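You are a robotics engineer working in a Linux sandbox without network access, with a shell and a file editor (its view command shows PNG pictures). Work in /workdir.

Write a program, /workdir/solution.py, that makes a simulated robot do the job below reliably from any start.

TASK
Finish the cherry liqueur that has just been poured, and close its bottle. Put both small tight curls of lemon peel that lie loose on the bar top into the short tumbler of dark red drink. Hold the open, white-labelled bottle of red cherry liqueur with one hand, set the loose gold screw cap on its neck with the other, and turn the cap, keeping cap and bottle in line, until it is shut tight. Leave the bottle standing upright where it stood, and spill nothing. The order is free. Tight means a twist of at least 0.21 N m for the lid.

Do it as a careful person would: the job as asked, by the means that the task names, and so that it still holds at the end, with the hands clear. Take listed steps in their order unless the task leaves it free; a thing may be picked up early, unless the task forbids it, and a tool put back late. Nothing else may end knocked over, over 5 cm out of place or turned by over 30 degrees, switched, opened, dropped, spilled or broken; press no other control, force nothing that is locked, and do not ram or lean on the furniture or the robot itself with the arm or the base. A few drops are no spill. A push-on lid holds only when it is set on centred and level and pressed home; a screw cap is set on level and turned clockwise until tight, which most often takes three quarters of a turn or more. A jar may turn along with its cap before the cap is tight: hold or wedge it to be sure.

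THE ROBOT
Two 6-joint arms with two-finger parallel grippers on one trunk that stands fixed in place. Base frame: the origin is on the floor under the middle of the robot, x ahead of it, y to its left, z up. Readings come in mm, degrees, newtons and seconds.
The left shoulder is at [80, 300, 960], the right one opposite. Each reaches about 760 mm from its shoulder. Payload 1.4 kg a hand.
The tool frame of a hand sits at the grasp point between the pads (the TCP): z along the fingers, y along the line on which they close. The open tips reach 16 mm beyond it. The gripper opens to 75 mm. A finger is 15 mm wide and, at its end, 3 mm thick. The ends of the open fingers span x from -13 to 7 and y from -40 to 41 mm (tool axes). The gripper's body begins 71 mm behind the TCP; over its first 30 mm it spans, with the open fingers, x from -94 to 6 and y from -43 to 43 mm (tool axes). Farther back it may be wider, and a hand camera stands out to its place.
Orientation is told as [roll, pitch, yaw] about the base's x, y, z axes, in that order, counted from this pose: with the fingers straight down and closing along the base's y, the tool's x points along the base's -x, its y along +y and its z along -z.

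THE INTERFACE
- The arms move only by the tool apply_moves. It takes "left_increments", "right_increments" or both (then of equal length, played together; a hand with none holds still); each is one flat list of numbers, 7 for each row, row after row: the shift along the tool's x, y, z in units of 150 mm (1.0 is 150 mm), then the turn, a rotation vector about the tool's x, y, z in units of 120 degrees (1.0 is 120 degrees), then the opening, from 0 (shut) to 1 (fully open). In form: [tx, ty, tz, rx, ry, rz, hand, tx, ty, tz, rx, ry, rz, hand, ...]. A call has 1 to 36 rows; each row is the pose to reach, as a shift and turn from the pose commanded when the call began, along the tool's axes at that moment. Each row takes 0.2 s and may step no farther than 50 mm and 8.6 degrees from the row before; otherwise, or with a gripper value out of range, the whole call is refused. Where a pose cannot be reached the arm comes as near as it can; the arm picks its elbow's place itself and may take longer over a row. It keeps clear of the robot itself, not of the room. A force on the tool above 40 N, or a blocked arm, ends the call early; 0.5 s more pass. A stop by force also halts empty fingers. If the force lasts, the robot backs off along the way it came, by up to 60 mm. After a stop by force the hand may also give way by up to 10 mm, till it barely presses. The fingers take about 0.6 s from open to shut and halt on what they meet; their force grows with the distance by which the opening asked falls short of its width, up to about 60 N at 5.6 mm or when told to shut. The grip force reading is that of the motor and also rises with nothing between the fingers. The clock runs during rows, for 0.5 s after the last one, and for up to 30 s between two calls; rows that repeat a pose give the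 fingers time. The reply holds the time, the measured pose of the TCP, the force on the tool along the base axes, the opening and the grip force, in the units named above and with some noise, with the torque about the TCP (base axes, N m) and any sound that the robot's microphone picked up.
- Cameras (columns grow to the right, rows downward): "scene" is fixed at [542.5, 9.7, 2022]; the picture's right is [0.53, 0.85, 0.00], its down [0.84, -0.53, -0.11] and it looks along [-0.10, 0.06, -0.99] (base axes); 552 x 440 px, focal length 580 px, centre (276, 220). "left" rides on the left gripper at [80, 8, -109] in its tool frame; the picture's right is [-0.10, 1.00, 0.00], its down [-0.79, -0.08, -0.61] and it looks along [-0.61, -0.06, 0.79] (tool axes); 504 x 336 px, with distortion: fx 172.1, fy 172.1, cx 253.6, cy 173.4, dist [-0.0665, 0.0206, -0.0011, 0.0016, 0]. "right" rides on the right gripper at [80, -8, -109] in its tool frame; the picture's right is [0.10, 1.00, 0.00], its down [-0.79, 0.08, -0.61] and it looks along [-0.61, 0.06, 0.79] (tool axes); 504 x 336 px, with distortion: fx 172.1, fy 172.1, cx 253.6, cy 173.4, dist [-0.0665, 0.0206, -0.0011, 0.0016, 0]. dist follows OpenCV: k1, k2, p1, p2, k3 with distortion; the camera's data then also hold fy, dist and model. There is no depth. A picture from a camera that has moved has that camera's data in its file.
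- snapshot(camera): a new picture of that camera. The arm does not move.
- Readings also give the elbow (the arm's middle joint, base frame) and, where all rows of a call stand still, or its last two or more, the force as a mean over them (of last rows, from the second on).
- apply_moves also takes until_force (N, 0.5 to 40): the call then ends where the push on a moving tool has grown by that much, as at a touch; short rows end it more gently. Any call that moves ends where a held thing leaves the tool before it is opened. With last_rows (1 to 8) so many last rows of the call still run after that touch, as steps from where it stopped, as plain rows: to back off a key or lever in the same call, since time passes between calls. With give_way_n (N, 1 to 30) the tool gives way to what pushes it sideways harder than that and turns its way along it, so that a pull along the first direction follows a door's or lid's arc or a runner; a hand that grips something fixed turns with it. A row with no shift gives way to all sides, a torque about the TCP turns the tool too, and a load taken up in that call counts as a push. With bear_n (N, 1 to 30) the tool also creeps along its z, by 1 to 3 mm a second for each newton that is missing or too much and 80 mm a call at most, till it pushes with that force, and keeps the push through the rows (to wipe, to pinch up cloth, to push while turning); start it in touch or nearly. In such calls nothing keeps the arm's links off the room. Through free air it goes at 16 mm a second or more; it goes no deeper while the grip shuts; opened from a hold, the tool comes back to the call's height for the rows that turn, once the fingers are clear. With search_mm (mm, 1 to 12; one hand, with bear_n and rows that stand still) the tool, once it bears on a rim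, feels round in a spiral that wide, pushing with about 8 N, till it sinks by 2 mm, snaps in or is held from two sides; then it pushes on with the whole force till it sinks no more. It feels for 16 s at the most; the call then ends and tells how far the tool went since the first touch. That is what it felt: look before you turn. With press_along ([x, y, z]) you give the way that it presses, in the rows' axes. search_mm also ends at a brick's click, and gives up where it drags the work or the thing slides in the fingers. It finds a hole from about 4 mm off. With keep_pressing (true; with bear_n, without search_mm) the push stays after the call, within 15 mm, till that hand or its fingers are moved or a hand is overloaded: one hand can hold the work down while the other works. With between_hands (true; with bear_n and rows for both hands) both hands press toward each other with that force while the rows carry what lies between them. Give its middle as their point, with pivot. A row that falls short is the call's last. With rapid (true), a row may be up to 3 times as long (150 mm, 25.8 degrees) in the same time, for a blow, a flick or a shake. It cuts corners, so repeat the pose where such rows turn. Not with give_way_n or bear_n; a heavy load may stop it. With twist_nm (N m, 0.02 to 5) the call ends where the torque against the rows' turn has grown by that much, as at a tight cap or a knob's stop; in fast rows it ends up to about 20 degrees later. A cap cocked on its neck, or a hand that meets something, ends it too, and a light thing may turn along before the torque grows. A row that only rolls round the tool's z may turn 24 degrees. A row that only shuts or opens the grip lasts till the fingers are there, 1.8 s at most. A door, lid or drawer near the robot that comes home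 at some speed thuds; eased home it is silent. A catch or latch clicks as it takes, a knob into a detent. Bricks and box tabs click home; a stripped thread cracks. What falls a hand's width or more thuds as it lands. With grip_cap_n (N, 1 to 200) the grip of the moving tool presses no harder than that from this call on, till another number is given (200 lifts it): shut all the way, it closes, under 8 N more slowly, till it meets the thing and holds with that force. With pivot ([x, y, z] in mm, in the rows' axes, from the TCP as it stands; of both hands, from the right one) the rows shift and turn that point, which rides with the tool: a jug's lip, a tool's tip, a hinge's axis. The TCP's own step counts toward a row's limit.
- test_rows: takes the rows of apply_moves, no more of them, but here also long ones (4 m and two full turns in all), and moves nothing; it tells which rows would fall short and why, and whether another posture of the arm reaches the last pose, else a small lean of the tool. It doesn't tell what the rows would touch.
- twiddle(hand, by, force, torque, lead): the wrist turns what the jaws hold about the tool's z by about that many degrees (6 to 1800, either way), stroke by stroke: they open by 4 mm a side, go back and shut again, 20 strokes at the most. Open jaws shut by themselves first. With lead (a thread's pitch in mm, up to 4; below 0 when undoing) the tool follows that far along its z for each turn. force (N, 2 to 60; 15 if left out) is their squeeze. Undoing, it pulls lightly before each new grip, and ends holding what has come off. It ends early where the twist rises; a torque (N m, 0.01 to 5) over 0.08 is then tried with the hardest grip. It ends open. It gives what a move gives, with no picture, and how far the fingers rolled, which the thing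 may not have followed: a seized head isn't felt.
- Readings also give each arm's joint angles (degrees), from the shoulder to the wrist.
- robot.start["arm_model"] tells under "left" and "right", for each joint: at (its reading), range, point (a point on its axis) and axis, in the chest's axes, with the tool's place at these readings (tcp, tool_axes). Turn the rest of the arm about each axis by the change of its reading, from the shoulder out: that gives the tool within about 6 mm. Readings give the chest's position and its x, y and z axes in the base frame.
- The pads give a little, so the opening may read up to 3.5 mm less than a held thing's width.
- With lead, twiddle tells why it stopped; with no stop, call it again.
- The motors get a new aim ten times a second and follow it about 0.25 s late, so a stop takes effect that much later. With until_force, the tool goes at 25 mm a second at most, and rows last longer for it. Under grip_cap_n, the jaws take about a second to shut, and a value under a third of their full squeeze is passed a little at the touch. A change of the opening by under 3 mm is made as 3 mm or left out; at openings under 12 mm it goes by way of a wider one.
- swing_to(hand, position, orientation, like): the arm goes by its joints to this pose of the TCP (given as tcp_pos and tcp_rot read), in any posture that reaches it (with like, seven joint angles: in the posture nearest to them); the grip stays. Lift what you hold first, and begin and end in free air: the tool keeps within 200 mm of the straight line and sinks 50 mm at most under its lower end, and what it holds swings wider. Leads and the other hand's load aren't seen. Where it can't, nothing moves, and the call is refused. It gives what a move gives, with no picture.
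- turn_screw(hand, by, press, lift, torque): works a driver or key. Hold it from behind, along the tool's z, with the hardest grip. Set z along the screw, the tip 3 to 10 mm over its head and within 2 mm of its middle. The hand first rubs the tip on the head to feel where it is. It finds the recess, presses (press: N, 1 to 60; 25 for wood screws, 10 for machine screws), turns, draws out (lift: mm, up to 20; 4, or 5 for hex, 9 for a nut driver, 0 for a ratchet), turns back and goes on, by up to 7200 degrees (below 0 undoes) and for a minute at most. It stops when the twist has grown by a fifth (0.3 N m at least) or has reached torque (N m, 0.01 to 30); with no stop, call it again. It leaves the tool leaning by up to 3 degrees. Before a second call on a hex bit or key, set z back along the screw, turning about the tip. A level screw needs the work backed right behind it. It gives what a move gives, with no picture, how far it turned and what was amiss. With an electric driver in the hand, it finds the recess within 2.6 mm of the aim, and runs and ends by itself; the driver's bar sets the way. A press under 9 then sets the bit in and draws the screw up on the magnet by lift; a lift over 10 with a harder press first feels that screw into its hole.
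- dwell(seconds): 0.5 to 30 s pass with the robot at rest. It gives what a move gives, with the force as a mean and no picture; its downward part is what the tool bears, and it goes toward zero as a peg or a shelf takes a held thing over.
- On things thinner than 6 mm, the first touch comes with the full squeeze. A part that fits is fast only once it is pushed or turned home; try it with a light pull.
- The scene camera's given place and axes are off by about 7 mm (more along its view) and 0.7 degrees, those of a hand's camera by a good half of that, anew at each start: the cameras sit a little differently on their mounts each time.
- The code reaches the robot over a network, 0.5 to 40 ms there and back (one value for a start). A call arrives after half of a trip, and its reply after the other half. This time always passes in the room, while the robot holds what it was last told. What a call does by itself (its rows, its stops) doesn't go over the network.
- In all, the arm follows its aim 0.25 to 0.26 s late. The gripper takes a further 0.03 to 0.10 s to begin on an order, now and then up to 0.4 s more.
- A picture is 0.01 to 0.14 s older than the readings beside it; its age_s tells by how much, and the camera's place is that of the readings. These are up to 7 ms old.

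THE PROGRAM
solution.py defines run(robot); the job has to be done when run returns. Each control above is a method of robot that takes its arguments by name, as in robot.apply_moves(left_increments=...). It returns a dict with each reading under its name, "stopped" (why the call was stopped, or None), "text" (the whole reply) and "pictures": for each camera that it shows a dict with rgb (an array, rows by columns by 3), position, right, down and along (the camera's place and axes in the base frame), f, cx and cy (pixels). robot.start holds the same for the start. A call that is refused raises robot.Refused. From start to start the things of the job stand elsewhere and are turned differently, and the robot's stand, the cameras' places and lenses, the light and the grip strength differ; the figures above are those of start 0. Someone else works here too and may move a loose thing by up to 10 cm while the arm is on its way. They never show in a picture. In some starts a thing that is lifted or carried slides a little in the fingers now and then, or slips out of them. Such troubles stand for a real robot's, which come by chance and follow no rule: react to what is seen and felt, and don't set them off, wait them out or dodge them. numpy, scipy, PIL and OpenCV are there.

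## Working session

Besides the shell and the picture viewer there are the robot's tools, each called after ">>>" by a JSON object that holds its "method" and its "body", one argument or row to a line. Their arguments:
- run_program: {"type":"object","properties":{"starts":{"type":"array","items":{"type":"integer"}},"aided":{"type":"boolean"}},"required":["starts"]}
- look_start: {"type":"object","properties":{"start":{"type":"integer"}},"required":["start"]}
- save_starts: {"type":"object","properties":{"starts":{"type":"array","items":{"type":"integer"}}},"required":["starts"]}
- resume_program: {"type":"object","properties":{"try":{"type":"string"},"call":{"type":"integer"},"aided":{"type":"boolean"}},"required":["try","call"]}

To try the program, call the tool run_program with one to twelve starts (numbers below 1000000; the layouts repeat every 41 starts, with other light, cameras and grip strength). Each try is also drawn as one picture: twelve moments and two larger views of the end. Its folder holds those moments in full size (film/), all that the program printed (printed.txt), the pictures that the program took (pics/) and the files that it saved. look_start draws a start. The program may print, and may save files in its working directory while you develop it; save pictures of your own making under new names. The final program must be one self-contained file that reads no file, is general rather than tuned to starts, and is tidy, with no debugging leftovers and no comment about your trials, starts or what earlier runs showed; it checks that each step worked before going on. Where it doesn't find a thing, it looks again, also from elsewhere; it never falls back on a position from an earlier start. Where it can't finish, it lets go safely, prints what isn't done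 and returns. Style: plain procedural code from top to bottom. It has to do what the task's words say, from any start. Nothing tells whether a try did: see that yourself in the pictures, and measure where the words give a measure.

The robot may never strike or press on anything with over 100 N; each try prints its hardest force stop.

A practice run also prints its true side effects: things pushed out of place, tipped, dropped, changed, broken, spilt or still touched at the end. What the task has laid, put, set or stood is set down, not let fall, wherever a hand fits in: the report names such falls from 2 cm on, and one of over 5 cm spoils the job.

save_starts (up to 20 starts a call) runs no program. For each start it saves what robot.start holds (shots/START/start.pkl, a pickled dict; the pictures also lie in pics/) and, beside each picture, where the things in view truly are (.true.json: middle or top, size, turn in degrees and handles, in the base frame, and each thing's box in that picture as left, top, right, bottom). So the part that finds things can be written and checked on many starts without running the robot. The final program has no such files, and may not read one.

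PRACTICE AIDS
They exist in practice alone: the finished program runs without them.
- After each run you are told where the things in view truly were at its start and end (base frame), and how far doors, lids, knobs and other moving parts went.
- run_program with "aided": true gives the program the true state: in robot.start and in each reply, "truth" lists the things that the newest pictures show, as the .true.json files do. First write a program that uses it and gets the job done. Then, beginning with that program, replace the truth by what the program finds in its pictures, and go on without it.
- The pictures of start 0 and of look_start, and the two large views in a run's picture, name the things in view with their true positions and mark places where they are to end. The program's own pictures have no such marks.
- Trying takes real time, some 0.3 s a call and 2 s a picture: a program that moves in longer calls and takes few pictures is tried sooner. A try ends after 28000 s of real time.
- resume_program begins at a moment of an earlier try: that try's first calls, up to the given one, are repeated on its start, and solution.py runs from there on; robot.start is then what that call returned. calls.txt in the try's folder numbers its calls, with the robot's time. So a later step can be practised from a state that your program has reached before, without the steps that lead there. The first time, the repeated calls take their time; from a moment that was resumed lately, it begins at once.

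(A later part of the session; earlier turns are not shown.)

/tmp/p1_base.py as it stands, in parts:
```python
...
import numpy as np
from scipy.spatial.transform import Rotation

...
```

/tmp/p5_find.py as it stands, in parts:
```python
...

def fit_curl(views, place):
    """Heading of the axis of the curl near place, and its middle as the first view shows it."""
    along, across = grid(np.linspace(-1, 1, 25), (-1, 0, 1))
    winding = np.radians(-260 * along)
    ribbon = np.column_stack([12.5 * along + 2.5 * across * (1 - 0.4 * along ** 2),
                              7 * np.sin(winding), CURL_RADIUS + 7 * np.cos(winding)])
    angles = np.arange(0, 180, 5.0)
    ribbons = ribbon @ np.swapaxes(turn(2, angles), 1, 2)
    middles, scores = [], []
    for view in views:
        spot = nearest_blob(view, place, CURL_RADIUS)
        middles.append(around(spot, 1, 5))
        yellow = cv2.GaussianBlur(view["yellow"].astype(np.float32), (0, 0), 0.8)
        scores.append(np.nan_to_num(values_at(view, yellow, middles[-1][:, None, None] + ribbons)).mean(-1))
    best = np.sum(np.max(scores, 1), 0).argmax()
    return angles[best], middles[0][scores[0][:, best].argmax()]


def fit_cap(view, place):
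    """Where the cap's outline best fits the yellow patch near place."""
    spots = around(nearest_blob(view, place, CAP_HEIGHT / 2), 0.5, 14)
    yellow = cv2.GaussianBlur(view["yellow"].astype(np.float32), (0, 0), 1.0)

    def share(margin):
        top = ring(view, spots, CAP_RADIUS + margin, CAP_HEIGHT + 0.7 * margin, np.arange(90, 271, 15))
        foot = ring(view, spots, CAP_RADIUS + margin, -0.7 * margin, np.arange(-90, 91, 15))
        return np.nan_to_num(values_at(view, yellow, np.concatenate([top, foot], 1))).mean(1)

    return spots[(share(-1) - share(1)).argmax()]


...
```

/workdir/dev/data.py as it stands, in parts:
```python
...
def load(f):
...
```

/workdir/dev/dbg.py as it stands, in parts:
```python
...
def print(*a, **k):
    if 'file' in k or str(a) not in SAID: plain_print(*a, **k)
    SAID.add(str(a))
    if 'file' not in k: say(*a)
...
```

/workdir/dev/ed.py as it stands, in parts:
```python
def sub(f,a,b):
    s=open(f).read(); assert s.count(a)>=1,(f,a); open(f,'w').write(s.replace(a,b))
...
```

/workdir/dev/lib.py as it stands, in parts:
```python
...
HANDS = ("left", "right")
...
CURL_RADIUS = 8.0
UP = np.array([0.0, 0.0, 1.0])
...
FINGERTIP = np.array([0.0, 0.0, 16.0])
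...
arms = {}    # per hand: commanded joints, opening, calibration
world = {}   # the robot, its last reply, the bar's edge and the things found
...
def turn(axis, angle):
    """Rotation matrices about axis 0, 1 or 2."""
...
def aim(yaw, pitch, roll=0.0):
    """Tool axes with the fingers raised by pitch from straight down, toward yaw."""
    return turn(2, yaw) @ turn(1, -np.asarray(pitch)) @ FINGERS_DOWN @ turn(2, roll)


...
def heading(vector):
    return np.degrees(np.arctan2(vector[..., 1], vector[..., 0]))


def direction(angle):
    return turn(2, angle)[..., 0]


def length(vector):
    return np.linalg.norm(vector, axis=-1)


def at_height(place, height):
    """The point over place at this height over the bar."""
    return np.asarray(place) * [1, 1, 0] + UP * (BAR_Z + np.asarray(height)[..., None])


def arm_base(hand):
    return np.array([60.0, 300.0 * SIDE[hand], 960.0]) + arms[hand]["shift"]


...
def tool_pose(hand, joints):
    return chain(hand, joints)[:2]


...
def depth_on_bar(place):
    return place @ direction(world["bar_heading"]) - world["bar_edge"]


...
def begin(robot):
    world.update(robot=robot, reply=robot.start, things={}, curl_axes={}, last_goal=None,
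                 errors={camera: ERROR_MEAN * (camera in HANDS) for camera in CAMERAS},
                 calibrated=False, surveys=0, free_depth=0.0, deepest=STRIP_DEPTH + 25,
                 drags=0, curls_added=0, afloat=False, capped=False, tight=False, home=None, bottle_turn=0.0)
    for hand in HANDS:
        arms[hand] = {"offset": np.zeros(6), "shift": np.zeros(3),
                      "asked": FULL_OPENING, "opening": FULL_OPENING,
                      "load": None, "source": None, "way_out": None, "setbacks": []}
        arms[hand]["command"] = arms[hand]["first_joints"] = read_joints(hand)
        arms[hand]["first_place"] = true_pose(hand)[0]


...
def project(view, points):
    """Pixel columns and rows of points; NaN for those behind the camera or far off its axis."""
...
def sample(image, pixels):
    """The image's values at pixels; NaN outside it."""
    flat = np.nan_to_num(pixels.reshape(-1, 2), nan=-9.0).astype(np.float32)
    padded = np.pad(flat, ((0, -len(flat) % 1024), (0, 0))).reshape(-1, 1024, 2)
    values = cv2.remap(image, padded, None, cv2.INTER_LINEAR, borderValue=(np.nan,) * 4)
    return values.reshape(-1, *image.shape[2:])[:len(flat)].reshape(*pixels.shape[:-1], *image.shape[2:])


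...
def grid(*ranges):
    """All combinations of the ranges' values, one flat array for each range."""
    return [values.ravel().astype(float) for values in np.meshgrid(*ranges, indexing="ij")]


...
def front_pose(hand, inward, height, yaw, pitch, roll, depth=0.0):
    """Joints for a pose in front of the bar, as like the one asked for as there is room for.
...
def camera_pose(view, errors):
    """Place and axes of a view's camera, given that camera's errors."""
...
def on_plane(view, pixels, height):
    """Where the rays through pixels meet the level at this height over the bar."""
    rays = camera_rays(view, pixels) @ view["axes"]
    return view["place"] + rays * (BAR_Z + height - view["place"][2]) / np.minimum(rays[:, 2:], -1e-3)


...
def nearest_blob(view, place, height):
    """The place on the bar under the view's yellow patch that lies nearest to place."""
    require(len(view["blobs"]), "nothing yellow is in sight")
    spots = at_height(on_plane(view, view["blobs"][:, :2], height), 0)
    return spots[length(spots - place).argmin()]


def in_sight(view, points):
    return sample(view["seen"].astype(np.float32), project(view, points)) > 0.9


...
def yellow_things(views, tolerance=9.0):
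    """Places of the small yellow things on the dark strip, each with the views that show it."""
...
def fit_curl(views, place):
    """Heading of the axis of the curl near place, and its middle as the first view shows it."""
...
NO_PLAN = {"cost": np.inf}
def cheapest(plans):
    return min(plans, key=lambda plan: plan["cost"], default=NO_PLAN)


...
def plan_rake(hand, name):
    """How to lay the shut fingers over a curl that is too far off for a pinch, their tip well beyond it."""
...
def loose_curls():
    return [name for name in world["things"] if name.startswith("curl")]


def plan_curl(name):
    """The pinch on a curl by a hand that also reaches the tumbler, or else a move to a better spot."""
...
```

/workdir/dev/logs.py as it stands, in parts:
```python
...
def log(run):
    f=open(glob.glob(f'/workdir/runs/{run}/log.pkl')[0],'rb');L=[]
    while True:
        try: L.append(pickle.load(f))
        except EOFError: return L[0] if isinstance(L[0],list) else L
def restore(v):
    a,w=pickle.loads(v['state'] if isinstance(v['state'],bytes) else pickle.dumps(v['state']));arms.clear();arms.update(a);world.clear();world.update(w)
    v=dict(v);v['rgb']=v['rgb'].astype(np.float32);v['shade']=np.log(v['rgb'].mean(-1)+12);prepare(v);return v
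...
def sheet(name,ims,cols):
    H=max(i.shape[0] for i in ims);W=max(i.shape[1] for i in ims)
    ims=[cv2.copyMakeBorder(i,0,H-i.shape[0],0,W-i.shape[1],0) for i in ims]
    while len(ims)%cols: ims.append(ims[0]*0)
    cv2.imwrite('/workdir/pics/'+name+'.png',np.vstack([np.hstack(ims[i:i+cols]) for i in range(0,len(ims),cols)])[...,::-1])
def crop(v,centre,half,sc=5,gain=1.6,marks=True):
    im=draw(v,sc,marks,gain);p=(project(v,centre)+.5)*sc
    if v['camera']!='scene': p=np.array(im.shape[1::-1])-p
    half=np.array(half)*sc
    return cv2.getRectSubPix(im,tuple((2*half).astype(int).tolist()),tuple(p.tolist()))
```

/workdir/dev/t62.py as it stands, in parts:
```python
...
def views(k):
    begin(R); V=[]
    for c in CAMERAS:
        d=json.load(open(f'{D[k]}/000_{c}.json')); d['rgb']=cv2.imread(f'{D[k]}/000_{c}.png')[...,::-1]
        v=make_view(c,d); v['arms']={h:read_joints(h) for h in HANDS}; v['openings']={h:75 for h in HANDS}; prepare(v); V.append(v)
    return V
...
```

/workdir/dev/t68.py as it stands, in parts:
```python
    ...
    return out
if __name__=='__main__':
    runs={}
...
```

```bash
cd /workdir/runs; awk -F'[][ ]' '$2>=62 && $2<=170' 070_start429/detail.txt | grep -v survey | cut -c1-200 | head -70; sed -n 60,75p 070_start429/calls.txt; sed -n 60,80p 069_start429/calls.txt
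```

```text
[62 113]     settle right q [16. 46. 60. -1. 90.  0.] [ 0.3  0.6 -5.4] [-1.  -0.1  0.8]
[69 129]    TRUTH curl [ 729. -106.  940.   21.  149.]
[70 137]   STOP right out of reach F [3.5, 0.1, 0.3] q [ 2.9 55.9 51.5  8.  87.  73.5]
[70 137] Trouble: the right hand was stopped: out of reach
[102 190]   found {'bottle': [-0.0, -2.0], 'tumbler': [-4.0, -3.0], 'cap': [2.0, -1.0], 'curl 1': [-2.0, -3.0]} capped False
[111 224]     settle right q [ 3. 75. 23. 16. 86. 73.] [-0.1  0.5  2.9] [ 0.3 -0.2 -6.7] [ 0.7 -0.3 -4.2]
[115 234]    TRUTH curl [ 778. -204.  928.  114.  176.]
[119 245]     settle right q [ 3. 70. 33. 11. 86. 73.] [-0.6 -0.1 -4.4] [ 0.7 -0.  -0.1]
[123 254]    TRUTH curl [ 767. -198.  928.  114.  178.]
[128 270]     settle right q [ 4. 72. 28. 17. 86. 73.] [-0.4  0.4 -3.5] [0.3 0.2 2.8] [-0.1  0.7  4.5]
[132 279]    TRUTH curl [ 734. -196.  928.  113.   55.]
[135 287]     settle right q [ 4. 58. 55.  4. 86. 73.] [ 0.8 -0.6  0.4]
[139 296]    TRUTH curl [ 747. -181.  928.  106.  166.]
[143 308]     settle right q [ 5. 63. 45.  9. 86. 73.] [-0.9  0.7  1.5] [ 0.5 -0.3 -0.8]
[147 317]    TRUTH curl [ 719. -182.  928.  109.   23.]
[151 329]     settle right q [ 5. 55. 61.  1. 86. 73.] [-0.7 -0.1 -3.1] [-0.5 -0.1 -0.6]
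[155 344]    TRUTH curl [ 687. -187.  928.  108.  166.]
[160 358]     settle right q [ 15.  46.  78.  -6.  94. -73.] [-0.7  0.4 -2.6] [-0.8 -0.7 -2.9] [ 0.3 -0.5  1.9]
[164 368]    TRUTH curl [ 663. -192.  928.  100.   23.]
60 105.7 s apply_moves
61 109.2 s apply_moves
62 113.0 s apply_moves
63 114.3 s apply_moves
64 117.9 s apply_moves
65 119.6 s apply_moves
66 122.4 s apply_moves
67 124.3 s apply_moves
68 129.1 s apply_moves
69 129.1 s snapshot
70 136.6 s apply_moves
71 137.3 s apply_moves
72 139.5 s apply_moves
73 140.2 s apply_moves
74 144.8 s apply_moves
75 145.9 s apply_moves
60 105.6 s apply_moves
61 109.1 s apply_moves
62 112.7 s apply_moves
63 113.6 s apply_moves
64 117.2 s apply_moves
65 118.9 s apply_moves
66 121.7 s apply_moves
67 123.7 s apply_moves
68 128.4 s apply_moves
69 128.4 s snapshot
70 135.9 s apply_moves
71 136.7 s apply_moves
72 138.8 s apply_moves
73 139.6 s apply_moves
74 144.2 s apply_moves
75 145.3 s apply_moves
76 148.4 s apply_moves
77 148.5 s snapshot
78 151.9 s apply_moves
79 151.9 s snapshot
80 155.1 s apply_moves
```

```bash
cd /workdir/dev; cat logs.py | head -40; ls ../runs/*/log.pkl | wc -l; du -sh ../runs; nproc; cat > t69.py <<'EOF'
import glob, pickle, numpy as np
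from lib import *
out=[]
for f in sorted(glob.glob('/workdir/runs/*/log.pkl')):
    run=f.split('/')[-2]
    if int(run[:3])<37: continue
    fh=open(f,'rb'); n=0; surv=[]
    while True:
        try: v=pickle.load(fh)
        except Exception: break
        T=v.get('truth') or {}
        cs=[c for c in T.get('curl',[]) if c[2]<932]
        if cs and v.get('tag') in ('near','survey',''):
            out.append((run,v)); n+=1
    if n: print(run,n,end='; ')
pickle.dump(out,open('curlviews.pkl','wb'))
print(len(out))
EOF
python3 t69.py
```

```text
from lib import *
import lib,pickle,glob,sys
np.set_printoptions(suppress=True,precision=1,linewidth=220)
def log(run):
    f=open(glob.glob(f'/workdir/runs/{run}/log.pkl')[0],'rb');L=[]
    while True:
        try: L.append(pickle.load(f))
        except EOFError: return L[0] if isinstance(L[0],list) else L
def restore(v):
    a,w=pickle.loads(v['state'] if isinstance(v['state'],bytes) else pickle.dumps(v['state']));arms.clear();arms.update(a);world.clear();world.update(w)
    v=dict(v);v['rgb']=v['rgb'].astype(np.float32);v['shade']=np.log(v['rgb'].mean(-1)+12);prepare(v);return v
def draw(v,sc=1.5,marks=True,gain=1.0):
    im=cv2.resize(np.clip(v['rgb']*gain,0,255).astype(np.uint8),None,fx=sc,fy=sc,interpolation=cv2.INTER_CUBIC)
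    def pts(P,c):
        for p in project(v,P).reshape(-1,2):
            if np.isfinite(p).all(): cv2.circle(im,tuple(((p+.5)*sc-.5).round().astype(int).tolist()),int(sc>2),c,-1)
    if marks:
      for n,L in v['truth'].items():
        for t in L:
            if n=='tumbler':
                for r,h in ((34,0),(39,92),(32,22)): pts(ring(v,t[:3],r,h,np.arange(0,360,10)),(0,255,0))
            if n=='bottle':
                for r,h in ((36,0),(12.5,253),(12.5,190)): pts(ring(v,t[:3],r,h,np.arange(0,360,15)),(0,255,0))
    if v['camera']!='scene': im=im[::-1,::-1].copy()
    cv2.putText(im,v['tag']+' '+v['camera'],(4,14),0,0.5,(0,255,0),1);return im
def sheet(name,ims,cols):
    H=max(i.shape[0] for i in ims);W=max(i.shape[1] for i in ims)
    ims=[cv2.copyMakeBorder(i,0,H-i.shape[0],0,W-i.shape[1],0) for i in ims]
    while len(ims)%cols: ims.append(ims[0]*0)
    cv2.imwrite('/workdir/pics/'+name+'.png',np.vstack([np.hstack(ims[i:i+cols]) for i in range(0,len(ims),cols)])[...,::-1])
def crop(v,centre,half,sc=5,gain=1.6,marks=True):
    im=draw(v,sc,marks,gain);p=(project(v,centre)+.5)*sc
    if v['camera']!='scene': p=np.array(im.shape[1::-1])-p
    half=np.array(half)*sc
    return cv2.getRectSubPix(im,tuple((2*half).astype(int).tolist()),tuple(p.tolist()))
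173
11G	../runs
2
038_start19 13; 038_start60 13; 039_start101 13; 039_start19 13; 039_start60 13; 040_start101 13; 040_start142 13; 040_start183 13; 040_start19 13; 041_start101 13; 041_start142 13; 041_start183 13; 041_start224 13; 042_start101 13; 042_start142 13; 042_start183 13; 042_start224 13; 065_start342 1; 070_start423 30; 070_start429 121; 373
```

```bash
cd /workdir/dev; cat > t70.py <<'EOF'
from logs import *
L=log('070_start429')
ims=[]
for v in L:
    if v['tag']=='near' and v['call']<240:
        w=restore(v)
        cs=[c for c in v['truth'].get('curl',[]) if c[2]<932]
        names=[n for n in world['things'] if n.startswith('curl')]
        for c in cs:
            n=min(names,key=lambda n:length((world['things'][n]-c[:3])[:2]))
            if length((world['things'][n]-c[:3])[:2])>50 or not in_sight(w,c[None,:3]).all(): continue
            ax,sp=fit_curl([w],world['things'][n])
            print(v['call'],c,'fit',ax,sp-c[:3],'noted',world['curl_axes'][n], 'range %.0f'%length(w['place']-c[:3]))
            im=crop(w,c[:3],(20,20),sc=6,marks=False); cv2.putText(im,'%d y%d t%d f%d'%(v['call'],c[3],c[4],ax),(4,14),0,0.5,(0,255,0),1); ims.append(im)
sheet('a',ims,6)
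EOF
python3 t70.py
```

```text
40 [ 623. -186.  928.   25.  166.] fit 25.0 [-2.2 -1.4 -8. ] noted 25.0 range 175
69 [ 789. -206.  928.  117.  166.] fit 115.0 [-4.  -6.2 -8. ] noted 120.0 range 197
106 [ 789. -206.  928.  117.  166.] fit 115.0 [-4.  -3.3 -8. ] noted 120.0 range 198
115 [ 778. -204.  928.  114.  176.] fit 110.0 [-5.6 -1.9 -8. ] noted 115.0 range 179
123 [ 767. -198.  928.  114.  178.] fit 110.0 [-4.  -4.7 -8. ] noted 110.0 range 180
132 [ 734. -196.  928.  113.   55.] fit 100.0 [-3.1  1.  -8. ] noted 110.0 range 166
139 [ 747. -181.  928.  106.  166.] fit 105.0 [-2.5 -4.1 -8. ] noted 100.0 range 202
147 [ 719. -182.  928.  109.   23.] fit 140.0 [ 1.6 -8.8 -8. ] noted 105.0 range 170
155 [ 687. -187.  928.  108.  166.] fit 105.0 [-3.4 -0.8 -8. ] noted 140.0 range 171
164 [ 663. -192.  928.  100.   23.] fit 105.0 [-5.4  4.  -8. ] noted 105.0 range 179
199 [ 663. -192.  928.  100.   23.] fit 0.0 [ 2.9  0.6 -8. ] noted 120.0 range 200
234 [ 663. -192.  928.  100.   23.] fit 175.0 [ 2.5 -1.2 -8. ] noted 125.0 range 200
```

View /workdir/pics/a.png

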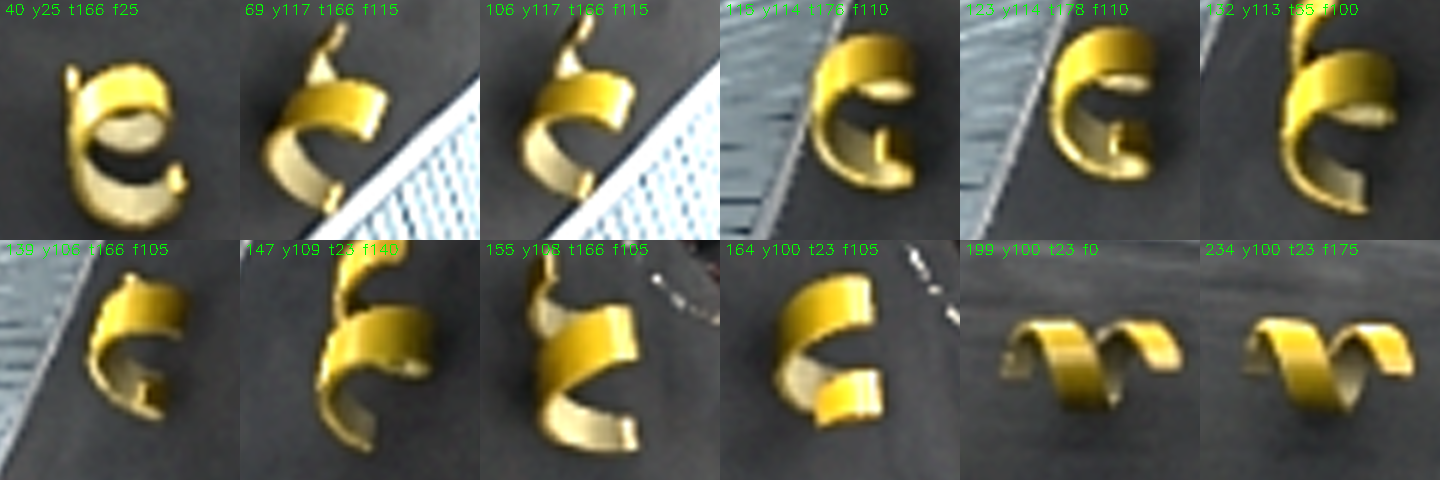

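```bash
cd /workdir/dev; ls ../shots | tr '\n' ' '; ls ../shots/24/pics; python3 - <<'EOF'
import json,glob
print(open(glob.glob('/workdir/shots/24/pics/*scene*.true.json')[0]).read()[:700])
EOF
cat > t71.py <<'EOF'
from logs import *
import json,os
truth={}
for f in glob.glob('/workdir/shots/*/pics/*.true.json'):
    n=int(f.split('/')[3])%41
    J=json.load(open(f)); J=J if isinstance(J,list) else J.get('things',J)
    for x in J:
        if x['name']=='lemon twist': truth.setdefault(n,set()).add(tuple(x['centre']+[x['yaw'],x['tilt']]))
print({k:len(v) for k,v in sorted(truth.items())})
pickle.dump(truth,open('curltruth.pkl','wb'))
EOF
python3 t71.py
```

```text
0 1 10 1000 1001 1002 1003 1004 1005 1006 1007 1008 1009 1010 1011 1012 1013 1014 1015 1016 1017 1018 1019 107 11 12 13 14 148 15 16 17 18 19 2 20 21 22 23 24 25 26 27 28 29 3 30 31 32 321 33 34 35 36 37 38 39 4 40 41 42 5 55 6 62 63 66 7 72 8 9 000_left.json
000_left.png
000_left.true.json
000_right.json
000_right.png
000_right.true.json
000_scene.json
000_scene.png
000_scene.true.json
{"time_s": 0.0, "things": [{"name": "lemon twist", "centre": [604.0, -109.0, 928.0], "size": [31.0, 16.0, 16.0], "yaw": 122.0, "tilt": 166, "foot_top_z": [918.0, 938.0], "box": [211, 359, 223, 380]}, {"name": "tumbler", "centre": [716.0, 23.0, 966.0], "size": [80.0, 78.0, 92.0], "yaw": -180.0, "tilt": 0, "foot_top_z": [920.0, 1012.0], "box": [295, 346, 345, 397]}, {"name": "lemon twist", "centre": [607.0, 96.0, 928.0], "size": [31.0, 16.0, 16.0], "yaw": 7.0, "tilt": 166, "foot_top_z": [918.0, 938.0], "box": [301, 293, 319, 306]}, {"name": "liqueur bottle", "centre": [676.0, 232.0, 1046.0], "size": [72.0, 72.0, 253.0], "yaw": 158.0, "tilt": 0, "foot_top_z": [920.0, 1173.0], "box": [372, 240, 
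{0: 2, 1: 2, 2: 2, 3: 2, 4: 2, 5: 2, 6: 2, 7: 2, 8: 2, 9: 2, 10: 2, 11: 2, 12: 2, 13: 2, 14: 2, 15: 2, 16: 2, 17: 2, 18: 2, 19: 2, 20: 3, 21: 2, 22: 2, 23: 2, 24: 2, 25: 3, 26: 4, 27: 2, 28: 3, 29: 2, 30: 3, 31: 2, 32: 4, 33: 3, 34: 2, 35: 3, 36: 2, 37: 2, 38: 2, 39: 2, 40: 2}
```

```bash
cd /workdir/dev; cat > t72.py <<'EOF'
from logs import *
truth=pickle.load(open('curltruth.pkl','rb'))
D=[]
def light(w): return {k:w[k] for k in ('camera','place','axes','lens','distortion','yellow','blobs')}
runs=[f.split('/')[-2] for f in sorted(glob.glob('/workdir/runs/*/log.pkl')) if int(f.split('/')[-2][:3]) in (48,50,60,63,64,68,70)]
for run in runs:
    try: L=log(run)
    except Exception as e: print(run,e); continue
    lay=int(run.split('start')[1])%41
    T=[]
    for t in sorted(truth[lay]):
        t=np.array(t,float)
        if all(length(t[:2]-u[:2])>20 for u in T): T.append(t)
    # surveys
    i=0; first=True; seen=set()
    while i<len(L):
        v=L[i]
        if v['tag']=='survey':
            j=i
            while j<len(L) and L[j]['tag']=='survey' and L[j]['camera']!='scene': j+=1
            S=L[i:j+1]; i=j+1
            TT=T if first else [c for s in S for c in (s['truth'] or {}).get('curl',[]) if c[2]<932][:1]
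            first=False
            if not TT or i>=len(L): continue
            W=[restore(s) for s in S]
            restore(L[i])
            for w in W: w['place'],w['axes']=camera_pose(w,world['errors'][w['camera']])
            for place,owners in yellow_things(W):
                if len(owners)<4: continue
                for t in TT:
                    if length((place-t[:3])[:2])<10: D.append(dict(kind='survey',run=run,t=t,place=at_height(place,0),views=[light(W[k]) for k in owners]))
            continue
        i+=1
        if v['tag']=='near':
            w=restore(v)
            TT=[c for c in (v['truth'] or {}).get('curl',[]) if c[2]<932] if v['truth'] else [t for k,t in enumerate(T) if k not in seen]
            tcp=tool_pose(v['camera'],v['arms'][v['camera']]+arms[v['camera']]['offset'])[0]
            names=[n for n in world['things'] if n.startswith('curl') and length(world['things'][n]-tcp)<130]
            for n in names:
                for t in TT:
                    if length((world['things'][n]-t[:3])[:2])<(45 if v['truth'] else 8) and in_sight(w,t[None,:3]).all():
                        D.append(dict(kind='near',run=run,t=t,place=world['things'][n],views=[light(w)]))
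                        for k,u in enumerate(T):
                            if u is t: seen.add(k)
pickle.dump(D,open('curlset.pkl','wb'))
print(sum(d['kind']=='near' for d in D),len(D))
EOF
time python3 t72.py
```

```text
158 311
real	0m51.863s
user	0m50.393s
sys	0m1.988s
```

```bash
cd /workdir/dev; cat > t73.py <<'EOF'
from lib import *
import pickle,time,sys
np.set_printoptions(suppress=True,precision=1,linewidth=220)
D=pickle.load(open('curlset.pkl','rb'))
def fit2(views, place, prior=0.0, full=False):
    along, across = grid(np.linspace(-1, 1, 25), (-1, 0, 1))
    angles, rolls = grid(range(0, 180, 5), range(-180, 180, 30))
    winding = np.radians(rolls[:, None] - 260 * along)
    ribbons = np.stack(np.broadcast_arrays(12.5 * along + 2.5 * across * (1 - 0.4 * along ** 2),
                              7 * np.sin(winding), CURL_RADIUS + 7 * np.cos(winding)), -1) @ np.swapaxes(turn(2, angles), 1, 2)
    misfits, middles = [], []
    for view in views:
        spot = nearest_blob(view, place, CURL_RADIUS)
        drawn = project(view, spot + ribbons)
        middle = project(view, spot + CURL_RADIUS * UP)
        pixels = np.argwhere(view["yellow"])[:, ::-1]
        pixels = pixels[length(pixels - middle) < 1.2 * length(drawn - middle).max()]
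        shifts = (pixels.max(0) + pixels.min(0) - drawn.max(1) - drawn.min(1)) / 2
        gaps = length((drawn + shifts[:, None])[:, :, None].astype(np.float32) - pixels[::1 + len(pixels) // 150].astype(np.float32))
        misfits.append(gaps.min(1).mean(1) + gaps.min(2).mean(1))
        middles.append(middle + shifts)
    total = np.sum(misfits, 0) * (1 + prior * (np.abs(rolls) > 30))
    best = total.argmin()
    spot = at_height(on_plane(views[0], middles[0][best], CURL_RADIUS)[0], 0)
    return (angles[best], spot, rolls[best]) if full else (angles[best], spot)
def ev(f,name):
    for kind in ('near','survey'):
        E=[];t0=time.time()
        for d in D:
            if d['kind']!=kind: continue
            r=f(d['views'],d['place']); e=(r[0]-d['t'][3]+90)%180-90
            E.append([e,*(r[1]-d['t'][:3])[:2],d['t'][4],r[2] if len(r)>2 else 0])
        E=np.array(E); u=E[:,3]==166
        print(name,kind,len(E),'t %.2f'%((time.time()-t0)/len(E)),'axis med %.1f p90 %.1f max %.0f n>15 %d'%(np.median(abs(E[u,0])),np.percentile(abs(E[u,0]),90),abs(E[u,0]).max(),(abs(E[u,0])>15).sum()),'pos',E[u,1:3].mean(0),E[u,1:3].std(0),'rolled',E[~u,0],E[~u,4], 'rolls',np.unique(E[u,4],return_counts=True))
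if __name__=='__main__':
    ev(fit_curl,'old')
    ev(lambda v,p:fit2(v,p,0,True),'new')
EOF
time python3 t73.py
```

```text
old near 158 t 0.02 axis med 2.0 p90 4.0 max 12 n>15 0 pos [-0.8  0.3] [1.9 2.3] rolled [  5.  -1.   5.  -1.   2.  -3.   2.  -2.   5.  -1.  -2.   2.   0.  -2.   6.   1.   2.   0.  -4.  -4. -13.  31.   5.  80.  75.  75.  80.] [0. 0. 0. 0. 0. 0. 0. 0. 0. 0. 0. 0. 0. 0. 0. 0. 0. 0. 0. 0. 0. 0. 0. 0. 0. 0. 0.] rolls (array([0.]), array([131]))
old survey 153 t 0.28 axis med 2.0 p90 5.0 max 15 n>15 0 pos [ 2.5 -2.6] [4.4 6.1] rolled [ 0. -6.  0. -1.  2. -3.  2.  5. -2. -1.  3.  2.  0.  3.  6.  1.  7.  2. -5. 20. 25. 20. 20. 30.] [0. 0. 0. 0. 0. 0. 0. 0. 0. 0. 0. 0. 0. 0. 0. 0. 0. 0. 0. 0. 0. 0. 0. 0.] rolls (array([0.]), array([129]))
new near 158 t 0.11 axis med 3.0 p90 8.0 max 13 n>15 0 pos [-1.  0.] [2.1 2.4] rolled [  0.  -1.  -5.   4.   7.  -3.  -8.  -2.  -5.   4.  -2.  -3. -10.   3.   1.  -4.  -3.   5.   6.   6. -23.  -9.  10.   5.  -5.   0.   0.] [   0.    0.   30.    0.   30.    0.    0.    0.    0.    0.    0.    0.    0.   30.    0.    0.    0.    0.  -30.  -30.   90.  150.  120. -180.  150. -180.  150.] rolls (array([-30.,   0.,  30.,  60.,  90.]), array([ 2, 88, 39,  1,  1]))
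new survey 153 t 0.90 axis med 3.0 p90 7.0 max 12 n>15 0 pos [ 2.2 -2.1] [4.9 5.8] rolled [ 5. -6.  0.  4. -3. -3.  7.  0. -2. -1. -2.  2.  0.  3.  6. 16.  2.  7.  0.  5.  0.  5. -5.  5.] [   0.    0.    0.    0.    0.    0.  -30.   30.    0.   30.    0.   30.    0.    0.  -30.   30.    0.  -60.    0. -180.  150. -180.  150. -180.] rolls (array([-30.,   0.,  30.]), array([  2, 103,  24]))
real	3m21.430s
user	3m5.098s
sys	0m15.773s
```

```bash
cd /workdir/dev; cat > t74.py <<'EOF'
from t73 import *
from scipy.spatial import cKDTree
def make(roll0=10,step=30,w=1.0,prior=0.0,wind=260,rad=7,half=12.5,wid=2.5,slack=0.0):
    along, across = grid(np.linspace(-1, 1, 25), (-1, 0, 1))
    angles, rolls = grid(range(0, 180, 5), np.arange(0, 360, step))
    winding = np.radians(roll0+rolls[:, None] - wind * along)
    ribbons = np.stack(np.broadcast_arrays(half * along + wid * across * (1 - 0.4 * along ** 2),
                              rad * np.sin(winding), CURL_RADIUS + rad * np.cos(winding)), -1) @ np.swapaxes(turn(2, angles), 1, 2)
    def f(views,place):
        misfits, middles = [], []
        for view in views:
            spot = nearest_blob(view, place, CURL_RADIUS)
            drawn = project(view, spot + ribbons)
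            middle = project(view, spot + CURL_RADIUS * UP)
            pixels = np.argwhere(view["yellow"])[:, ::-1]
            pixels = pixels[length(pixels - middle) < 1.2 * length(drawn - middle).max()]
            shifts = (pixels.max(0) + pixels.min(0) - drawn.max(1) - drawn.min(1)) / 2
            a=(drawn + shifts[:, None]-middle).astype(np.float32); b=(pixels[::1 + len(pixels) // 150]-middle).astype(np.float32)
            out=sample(cv2.distanceTransform(1-view['yellow'],cv2.DIST_L2,3),a+middle)
            gaps=np.sqrt(np.maximum(((a*a).sum(-1)[...,None]+(b*b).sum(-1)-2*a@b.T).min(1),0))
            misfits.append(np.maximum(gaps-slack,0).mean(1) + w*np.nan_to_num(out).mean(1))
            middles.append(middle + shifts)
        total = np.sum(misfits, 0) * (1 + prior * (rolls > 0))
        best = total.argmin()
        return angles[best], at_height(on_plane(views[0], middles[0][best], CURL_RADIUS)[0], 0), rolls[best]
    return f
def ev(name,kinds=('near',),**k):
    f=make(**k)
    for kind in kinds:
        E=[];t0=time.time()
        for d in D:
            if d['kind']!=kind: continue
            r=f(d['views'],d['place']); e=(r[0]-d['t'][3]+90)%180-90
            E.append([e,*(r[1]-d['t'][:3])[:2],d['t'][4],r[2]])
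        E=np.array(E); u=E[:,3]==166
        print(k,kind,'t %.2f'%((time.time()-t0)/len(E)),'axis mean %.1f rms %.1f max %.0f'%(E[u,0].mean(),np.sqrt((E[u,0]**2).mean()),abs(E[u,0]).max()),'pos',E[u,1:3].std(0),'nonzero',(E[u,4]>0).sum(),'rolled',E[~u,0][-9:],flush=True)
if __name__=='__main__':
    ev('')
    ev('',w=3); ev('',w=3,prior=0.2); ev('',w=8,prior=0.2);ev('',w=3,slack=1,prior=0.2)
    ev('',w=3,roll0=0,prior=0.2);ev('',w=3,roll0=20,prior=0.2)
    ev('',w=3,wind=240,prior=0.2);ev('',w=3,wind=280,prior=0.2);ev('',w=3,rad=7.6,prior=0.2);ev('',w=3,half=13.3,prior=0.2);ev('',w=3,wid=3.3,prior=0.2)
EOF
time python3 t74.py
```

```text
{} near t 0.02 axis mean -0.1 rms 4.1 max 16 pos [2.1 2.4] nonzero 25 rolled [ 1.  6.  2.  6. 15.  0.  0. -5.  0.]
{'w': 3} near t 0.02 axis mean -0.1 rms 3.6 max 11 pos [2.  2.4] nonzero 26 rolled [ 1.  6.  2.  6. -5.  5.  0.  0.  0.]
{'w': 3, 'prior': 0.2} near t 0.02 axis mean -0.4 rms 3.3 max 11 pos [2.  2.4] nonzero 0 rolled [ 1.  6.  2.  6. -5.  5.  0.  0.  0.]
{'w': 8, 'prior': 0.2} near t 0.02 axis mean -0.7 rms 2.9 max 10 pos [2.  2.4] nonzero 0 rolled [ 1.  6.  2.  6. -5. 10.  0.  0.  5.]
{'w': 3, 'slack': 1, 'prior': 0.2} near t 0.02 axis mean -0.1 rms 3.2 max 11 pos [2.  2.4] nonzero 5 rolled [ 1.  1.  2.  6. -5.  5.  0.  0.  5.]
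{'w': 3, 'roll0': 0, 'prior': 0.2} near t 0.02 axis mean 0.2 rms 3.2 max 11 pos [2.  2.4] nonzero 0 rolled [ 1.  1.  2.  1. -5. 10.  0.  0.  0.]
{'w': 3, 'roll0': 20, 'prior': 0.2} near t 0.02 axis mean -0.5 rms 3.7 max 11 pos [2.  2.3] nonzero 9 rolled [  1.   1.  -3.   1. -10.   5.   0.  -5.   5.]
{'w': 3, 'wind': 240, 'prior': 0.2} near t 0.02 axis mean 1.7 rms 4.0 max 15 pos [2.1 2.5] nonzero 2 rolled [ 6.  1. -8.  6.  5.  0.  0.  0.  5.]
{'w': 3, 'wind': 280, 'prior': 0.2} near t 0.02 axis mean -1.2 rms 3.6 max 13 pos [1.9 2.3] nonzero 0 rolled [ 1. -4.  7.  6. -5.  5.  5.  0.  0.]
{'w': 3, 'rad': 7.6, 'prior': 0.2} near t 0.02 axis mean -1.1 rms 3.4 max 11 pos [2.  2.5] nonzero 0 rolled [-4.  6.  2.  6. -5.  5.  0. -5.  0.]
{'w': 3, 'half': 13.3, 'prior': 0.2} near t 0.02 axis mean 0.3 rms 3.0 max 7 pos [2.  2.6] nonzero 0 rolled [  6.   6.   2.   6. -10.   0.   0.   0.   0.]
{'w': 3, 'wid': 3.3, 'prior': 0.2} near t 0.02 axis mean -0.4 rms 2.8 max 7 pos [2.  2.5] nonzero 0 rolled [ 1.  6.  2.  6. -5.  0.  0.  0.  5.]
real	0m38.627s
user	0m35.276s
sys	0m2.989s
```

```bash
cd /workdir/dev; python3 - <<'EOF'
from ed import *
import re
s=open('p5_find.py').read()
a=s.index('def fit_curl('); b=s.index('def fit_cap(')
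s=s[:a]+'''def fit_curl(views, place):
    """Heading of the axis of the curl near place, and its middle as the first view shows it.

    A wound ribbon is drawn over the yellow patch, turned and rolled in every way.
    """
    along, across = grid(np.linspace(-1, 1, 25), (-1, 0, 1))
    angles, rolls = grid(range(0, 180, 5), range(0, 360, 30))
    winding = np.radians(rolls[:, None] + 5 - 260 * along)
    ribbons = np.stack(np.broadcast_arrays(12.5 * along + 3.3 * across * (1 - 0.4 * along ** 2),
                                           7 * np.sin(winding), CURL_RADIUS + 7 * np.cos(winding)), -1)
    ribbons = ribbons @ np.swapaxes(turn(2, angles), 1, 2)
    middles, misfits = [], []
    for view in views:
        spot = nearest_blob(view, place, CURL_RADIUS)
        middle = project(view, spot + CURL_RADIUS * UP)
        drawn = np.nan_to_num(project(view, spot + ribbons) - middle)
        patch = np.argwhere(view["yellow"])[:, ::-1] - middle
        patch = patch[length(patch) < 1.2 * length(drawn).max()]
        shifts = (patch.max(0) + patch.min(0) - drawn.max(1) - drawn.min(1)) / 2
        drawn += shifts[:, None]
        uncovered = [cdist(ribbon, patch[::1 + len(patch) // 150]).min(0).mean() for ribbon in drawn]
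        astray = sample(cv2.distanceTransform(1 - view["yellow"], cv2.DIST_L2, 3), middle + drawn)
        misfits.append(uncovered + 4 * np.nan_to_num(astray).mean(1))
        middles.append(middle + shifts)
    best = np.argmin(np.sum(misfits, 0) * np.where(rolls == 0, 1, 1.2))
    return angles[best], at_height(on_plane(views[0], middles[0][best], CURL_RADIUS)[0], 0)


'''+s[b:]
open('p5_find.py','w').write(s)
sub('p1_base.py','from scipy.spatial.transform import Rotation','from scipy.spatial.distance import cdist\nfrom scipy.spatial.transform import Rotation')
EOF
sh mk.sh; cat > t75.py <<'EOF'
from t73 import *
ev(fit_curl,'new')
EOF
time python3 t75.py
```

```text
new near 158 t 0.02 axis med 2.0 p90 5.0 max 7 n>15 0 pos [-0.7  0. ] [2.  2.5] rolled [ 5. -1.  0.  4. -3.  2. -3. -7.  0.  4. -2.  2.  0.  3.  1. -4.  2.  5.  1.  1. -3.  1.  0. 20.  0.  5.  0.] [0. 0. 0. 0. 0. 0. 0. 0. 0. 0. 0. 0. 0. 0. 0. 0. 0. 0. 0. 0. 0. 0. 0. 0. 0. 0. 0.] rolls (array([0.]), array([131]))
new survey 153 t 0.20 axis med 2.0 p90 7.0 max 15 n>15 0 pos [ 2.3 -2.1] [5.  5.9] rolled [ 0. -6. -5. -1.  2. -3.  2.  0. -2. -1.  3.  2.  0.  3. 11. -4. -3. -3.  0. 10.  0.  0.  0.  0.] [0. 0. 0. 0. 0. 0. 0. 0. 0. 0. 0. 0. 0. 0. 0. 0. 0. 0. 0. 0. 0. 0. 0. 0.] rolls (array([0.]), array([129]))
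real	0m34.491s
user	0m32.421s
sys	0m2.094s
```

```bash
cd /workdir/dev; cat > t76.py <<'EOF'
from logs import *
truth=pickle.load(open('curltruth.pkl','rb'))
S={}
for f in sorted(glob.glob('/workdir/runs/*/log.pkl'))[::-1]:
    run=f.split('/')[-2]; lay=int(run.split('start')[1])%41
    if lay in S or int(run[:3])<43: continue
    fh=open(f,'rb')
    try:
        for k in range(20):
            v=pickle.load(fh)
            if v['tag'] in ('near','confirm bottle','confirm tumbler'): break
        a,w=pickle.loads(v['state'])
        if w['calibrated'] and w['surveys']==1 and len([n for n in w['things'] if n.startswith('curl')])==2: S[lay]=(run,v['state'])
    except Exception as e: pass
print(sorted(S),len(S))
pickle.dump(S,open('states.pkl','wb'))
EOF
python3 t76.py
```

```text
[0, 1, 2, 3, 4, 5, 6, 7, 11, 12, 13, 14, 15, 16, 17, 18, 19, 20, 21, 22, 23, 24, 25, 26, 27, 28, 29, 30, 31, 32, 33, 34, 35, 36, 37, 38, 39, 40] 38
```

```bash
cd /workdir/dev; cat > t77.py <<'EOF'
from logs import *
S=pickle.load(open('states.pkl','rb'))
def load(lay):
    a,w=pickle.loads(S[lay][1]);arms.clear();arms.update(a);world.clear();world.update(w)
    for h in HANDS:
        arms[h].update(load=None,source=None,way_out=None,setbacks=[],opening=75.)
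    for h in HANDS:
        g=front_pose(h,-60,130,10,25,0,depth=-150); arms[h]['command']=g-arms[h]['offset']
def rel(p,name): return (world['curl_axes'][name]-heading(aim(p['yaw'],p['pitch'],p['roll'])[:,1]))%180
if __name__=='__main__':
  for lay in sorted(S):
    load(lay)
    for name in loose_curls():
        p=plan_curl(name); pl=world['things'][name]
        if p is not NO_PLAN and 'spot' not in p and abs(rel(p,name)-95)<22: continue
        s='%d %s %s ax %d '%(lay,name,pl[:2].round(),world['curl_axes'][name])
        if p is NO_PLAN: s+='none'
        else: s+='%s%s r %.0f cost %.0f rel %.0f pitch %d roll %d'%('RELAY ' if 'spot' in p else '',p['hand'],length((pl-arm_base(p['hand']))[:2]),p['cost'],rel(p,name),p['pitch'],p['roll'])
        print(s)
        s='     '
        for k in range(8):
            r=cheapest([plan_rake(h,name) for h in HANDS])
            if r is NO_PLAN: s+=' norake'; break
            start,axes=tool_pose(r['hand'],r['path'][-1]); place=world['things'][name]
            rolled=(start+axes@FINGERTIP-place)@direction(r['yaw'])-4
            world['things'][name]=place-1.2*rolled*direction(r['yaw'])
            p=plan_curl(name)
            s+=' |%s%d skew %d'%(r['hand'][0],rolled,(world['curl_axes'][name]-r['yaw'])%180-90)+(' c%.0f'%p['cost'])
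            if p is not NO_PLAN and 'spot' not in p and abs(rel(p,name)-95)<22: s+=' ACROSS depth %.0f'%depth_on_bar(world['things'][name]); break
        print(s,flush=True); world['things'][name]=pl
EOF
time python3 t77.py
```

```text
3 curl 1 [614. -76.] ax 105 right r 595 cost 43 rel 29 pitch 50 roll 0
      |r25 skew -6 c42 |r25 skew -6 c36 ACROSS depth 28
6 curl 1 [608.  62.] ax 125 left r 611 cost 62 rel 17 pitch 50 roll 0
      |r23 skew -17 c40 |r21 skew -17 c38 |r16 skew 43 c37 |l25 skew 44 c34 ACROSS depth 44
6 curl 2 [ 660. -200.] ax 120 right r 610 cost 39 rel 27 pitch 45 roll 0
      |r25 skew 1 c35 |r25 skew 12 c34 |r25 skew 12 c33 |r25 skew 23 c24 ACROSS depth 65
11 curl 2 [581. 140.] ax 65 right r 687 cost 74 rel 151 pitch 70 roll 0
      |l25 skew -8 c42 ACROSS depth 76
12 curl 1 [606.  -1.] ax 100 left r 634 cost 47 rel 32 pitch 45 roll 0
      |r25 skew -19 c34 ACROSS depth 153
13 curl 1 [ 707. -269.] ax 75 right r 646 cost 73 rel 19 pitch 50 roll 10
      |r25 skew -17 c54 |r25 skew -17 c38 ACROSS depth 122
14 curl 1 [ 621. -158.] ax 105 right r 567 cost 39 rel 24 pitch 40 roll 0
      |r25 skew 0 c37 |r25 skew 0 c32 ACROSS depth 83
19 curl 2 [ 787. -208.] ax 120 none
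      |r16 skew -7 cinf |r21 skew 23 cinf |r25 skew 23 c60 |r23 skew 23 c45 |r25 skew 23 c52 |r25 skew 23 c47 ACROSS depth 103
22 curl 1 [ 601. -195.] ax 125 right r 543 cost 40 rel 24 pitch 45 roll 0
      |r25 skew 23 c35 |r25 skew 23 c23 ACROSS depth 63
22 curl 2 [575. -54.] ax 175 left r 624 cost 79 rel 149 pitch 45 roll 0
      |r25 skew 59 c32 ACROSS depth 69
24 curl 1 [ 604. -110.] ax 125 right r 581 cost 42 rel 28 pitch 45 roll 0
      |l25 skew 72 c38 ACROSS depth 102
29 curl 1 [586.   0.] ax 70 left r 596 cost 56 rel 46 pitch 45 roll 0
      |l25 skew 49 c45 |l25 skew 27 c46 |l25 skew 6 c41 ACROSS depth 100
29 curl 2 [ 635. -280.] ax 110 right r 564 cost 34 rel 30 pitch 40 roll 0
      |r25 skew -1 c33 |r25 skew 9 c33 |r25 skew 19 c29 ACROSS depth 120
30 curl 2 [498. 158.] ax 20 left r 448 cost 58 rel 21 pitch 50 roll 0
      |r25 skew 34 cinf |r23 skew 65 cinf |r23 skew 65 cinf |r25 skew 65 c31 ACROSS depth 48
38 curl 1 [ 689. -225.] ax 130 right r 651 cost 57 rel 34 pitch 50 roll 0
      |r25 skew 33 c43 |r25 skew 33 c37 ACROSS depth 150
real	0m48.744s
user	0m48.038s
sys	0m0.757s
```

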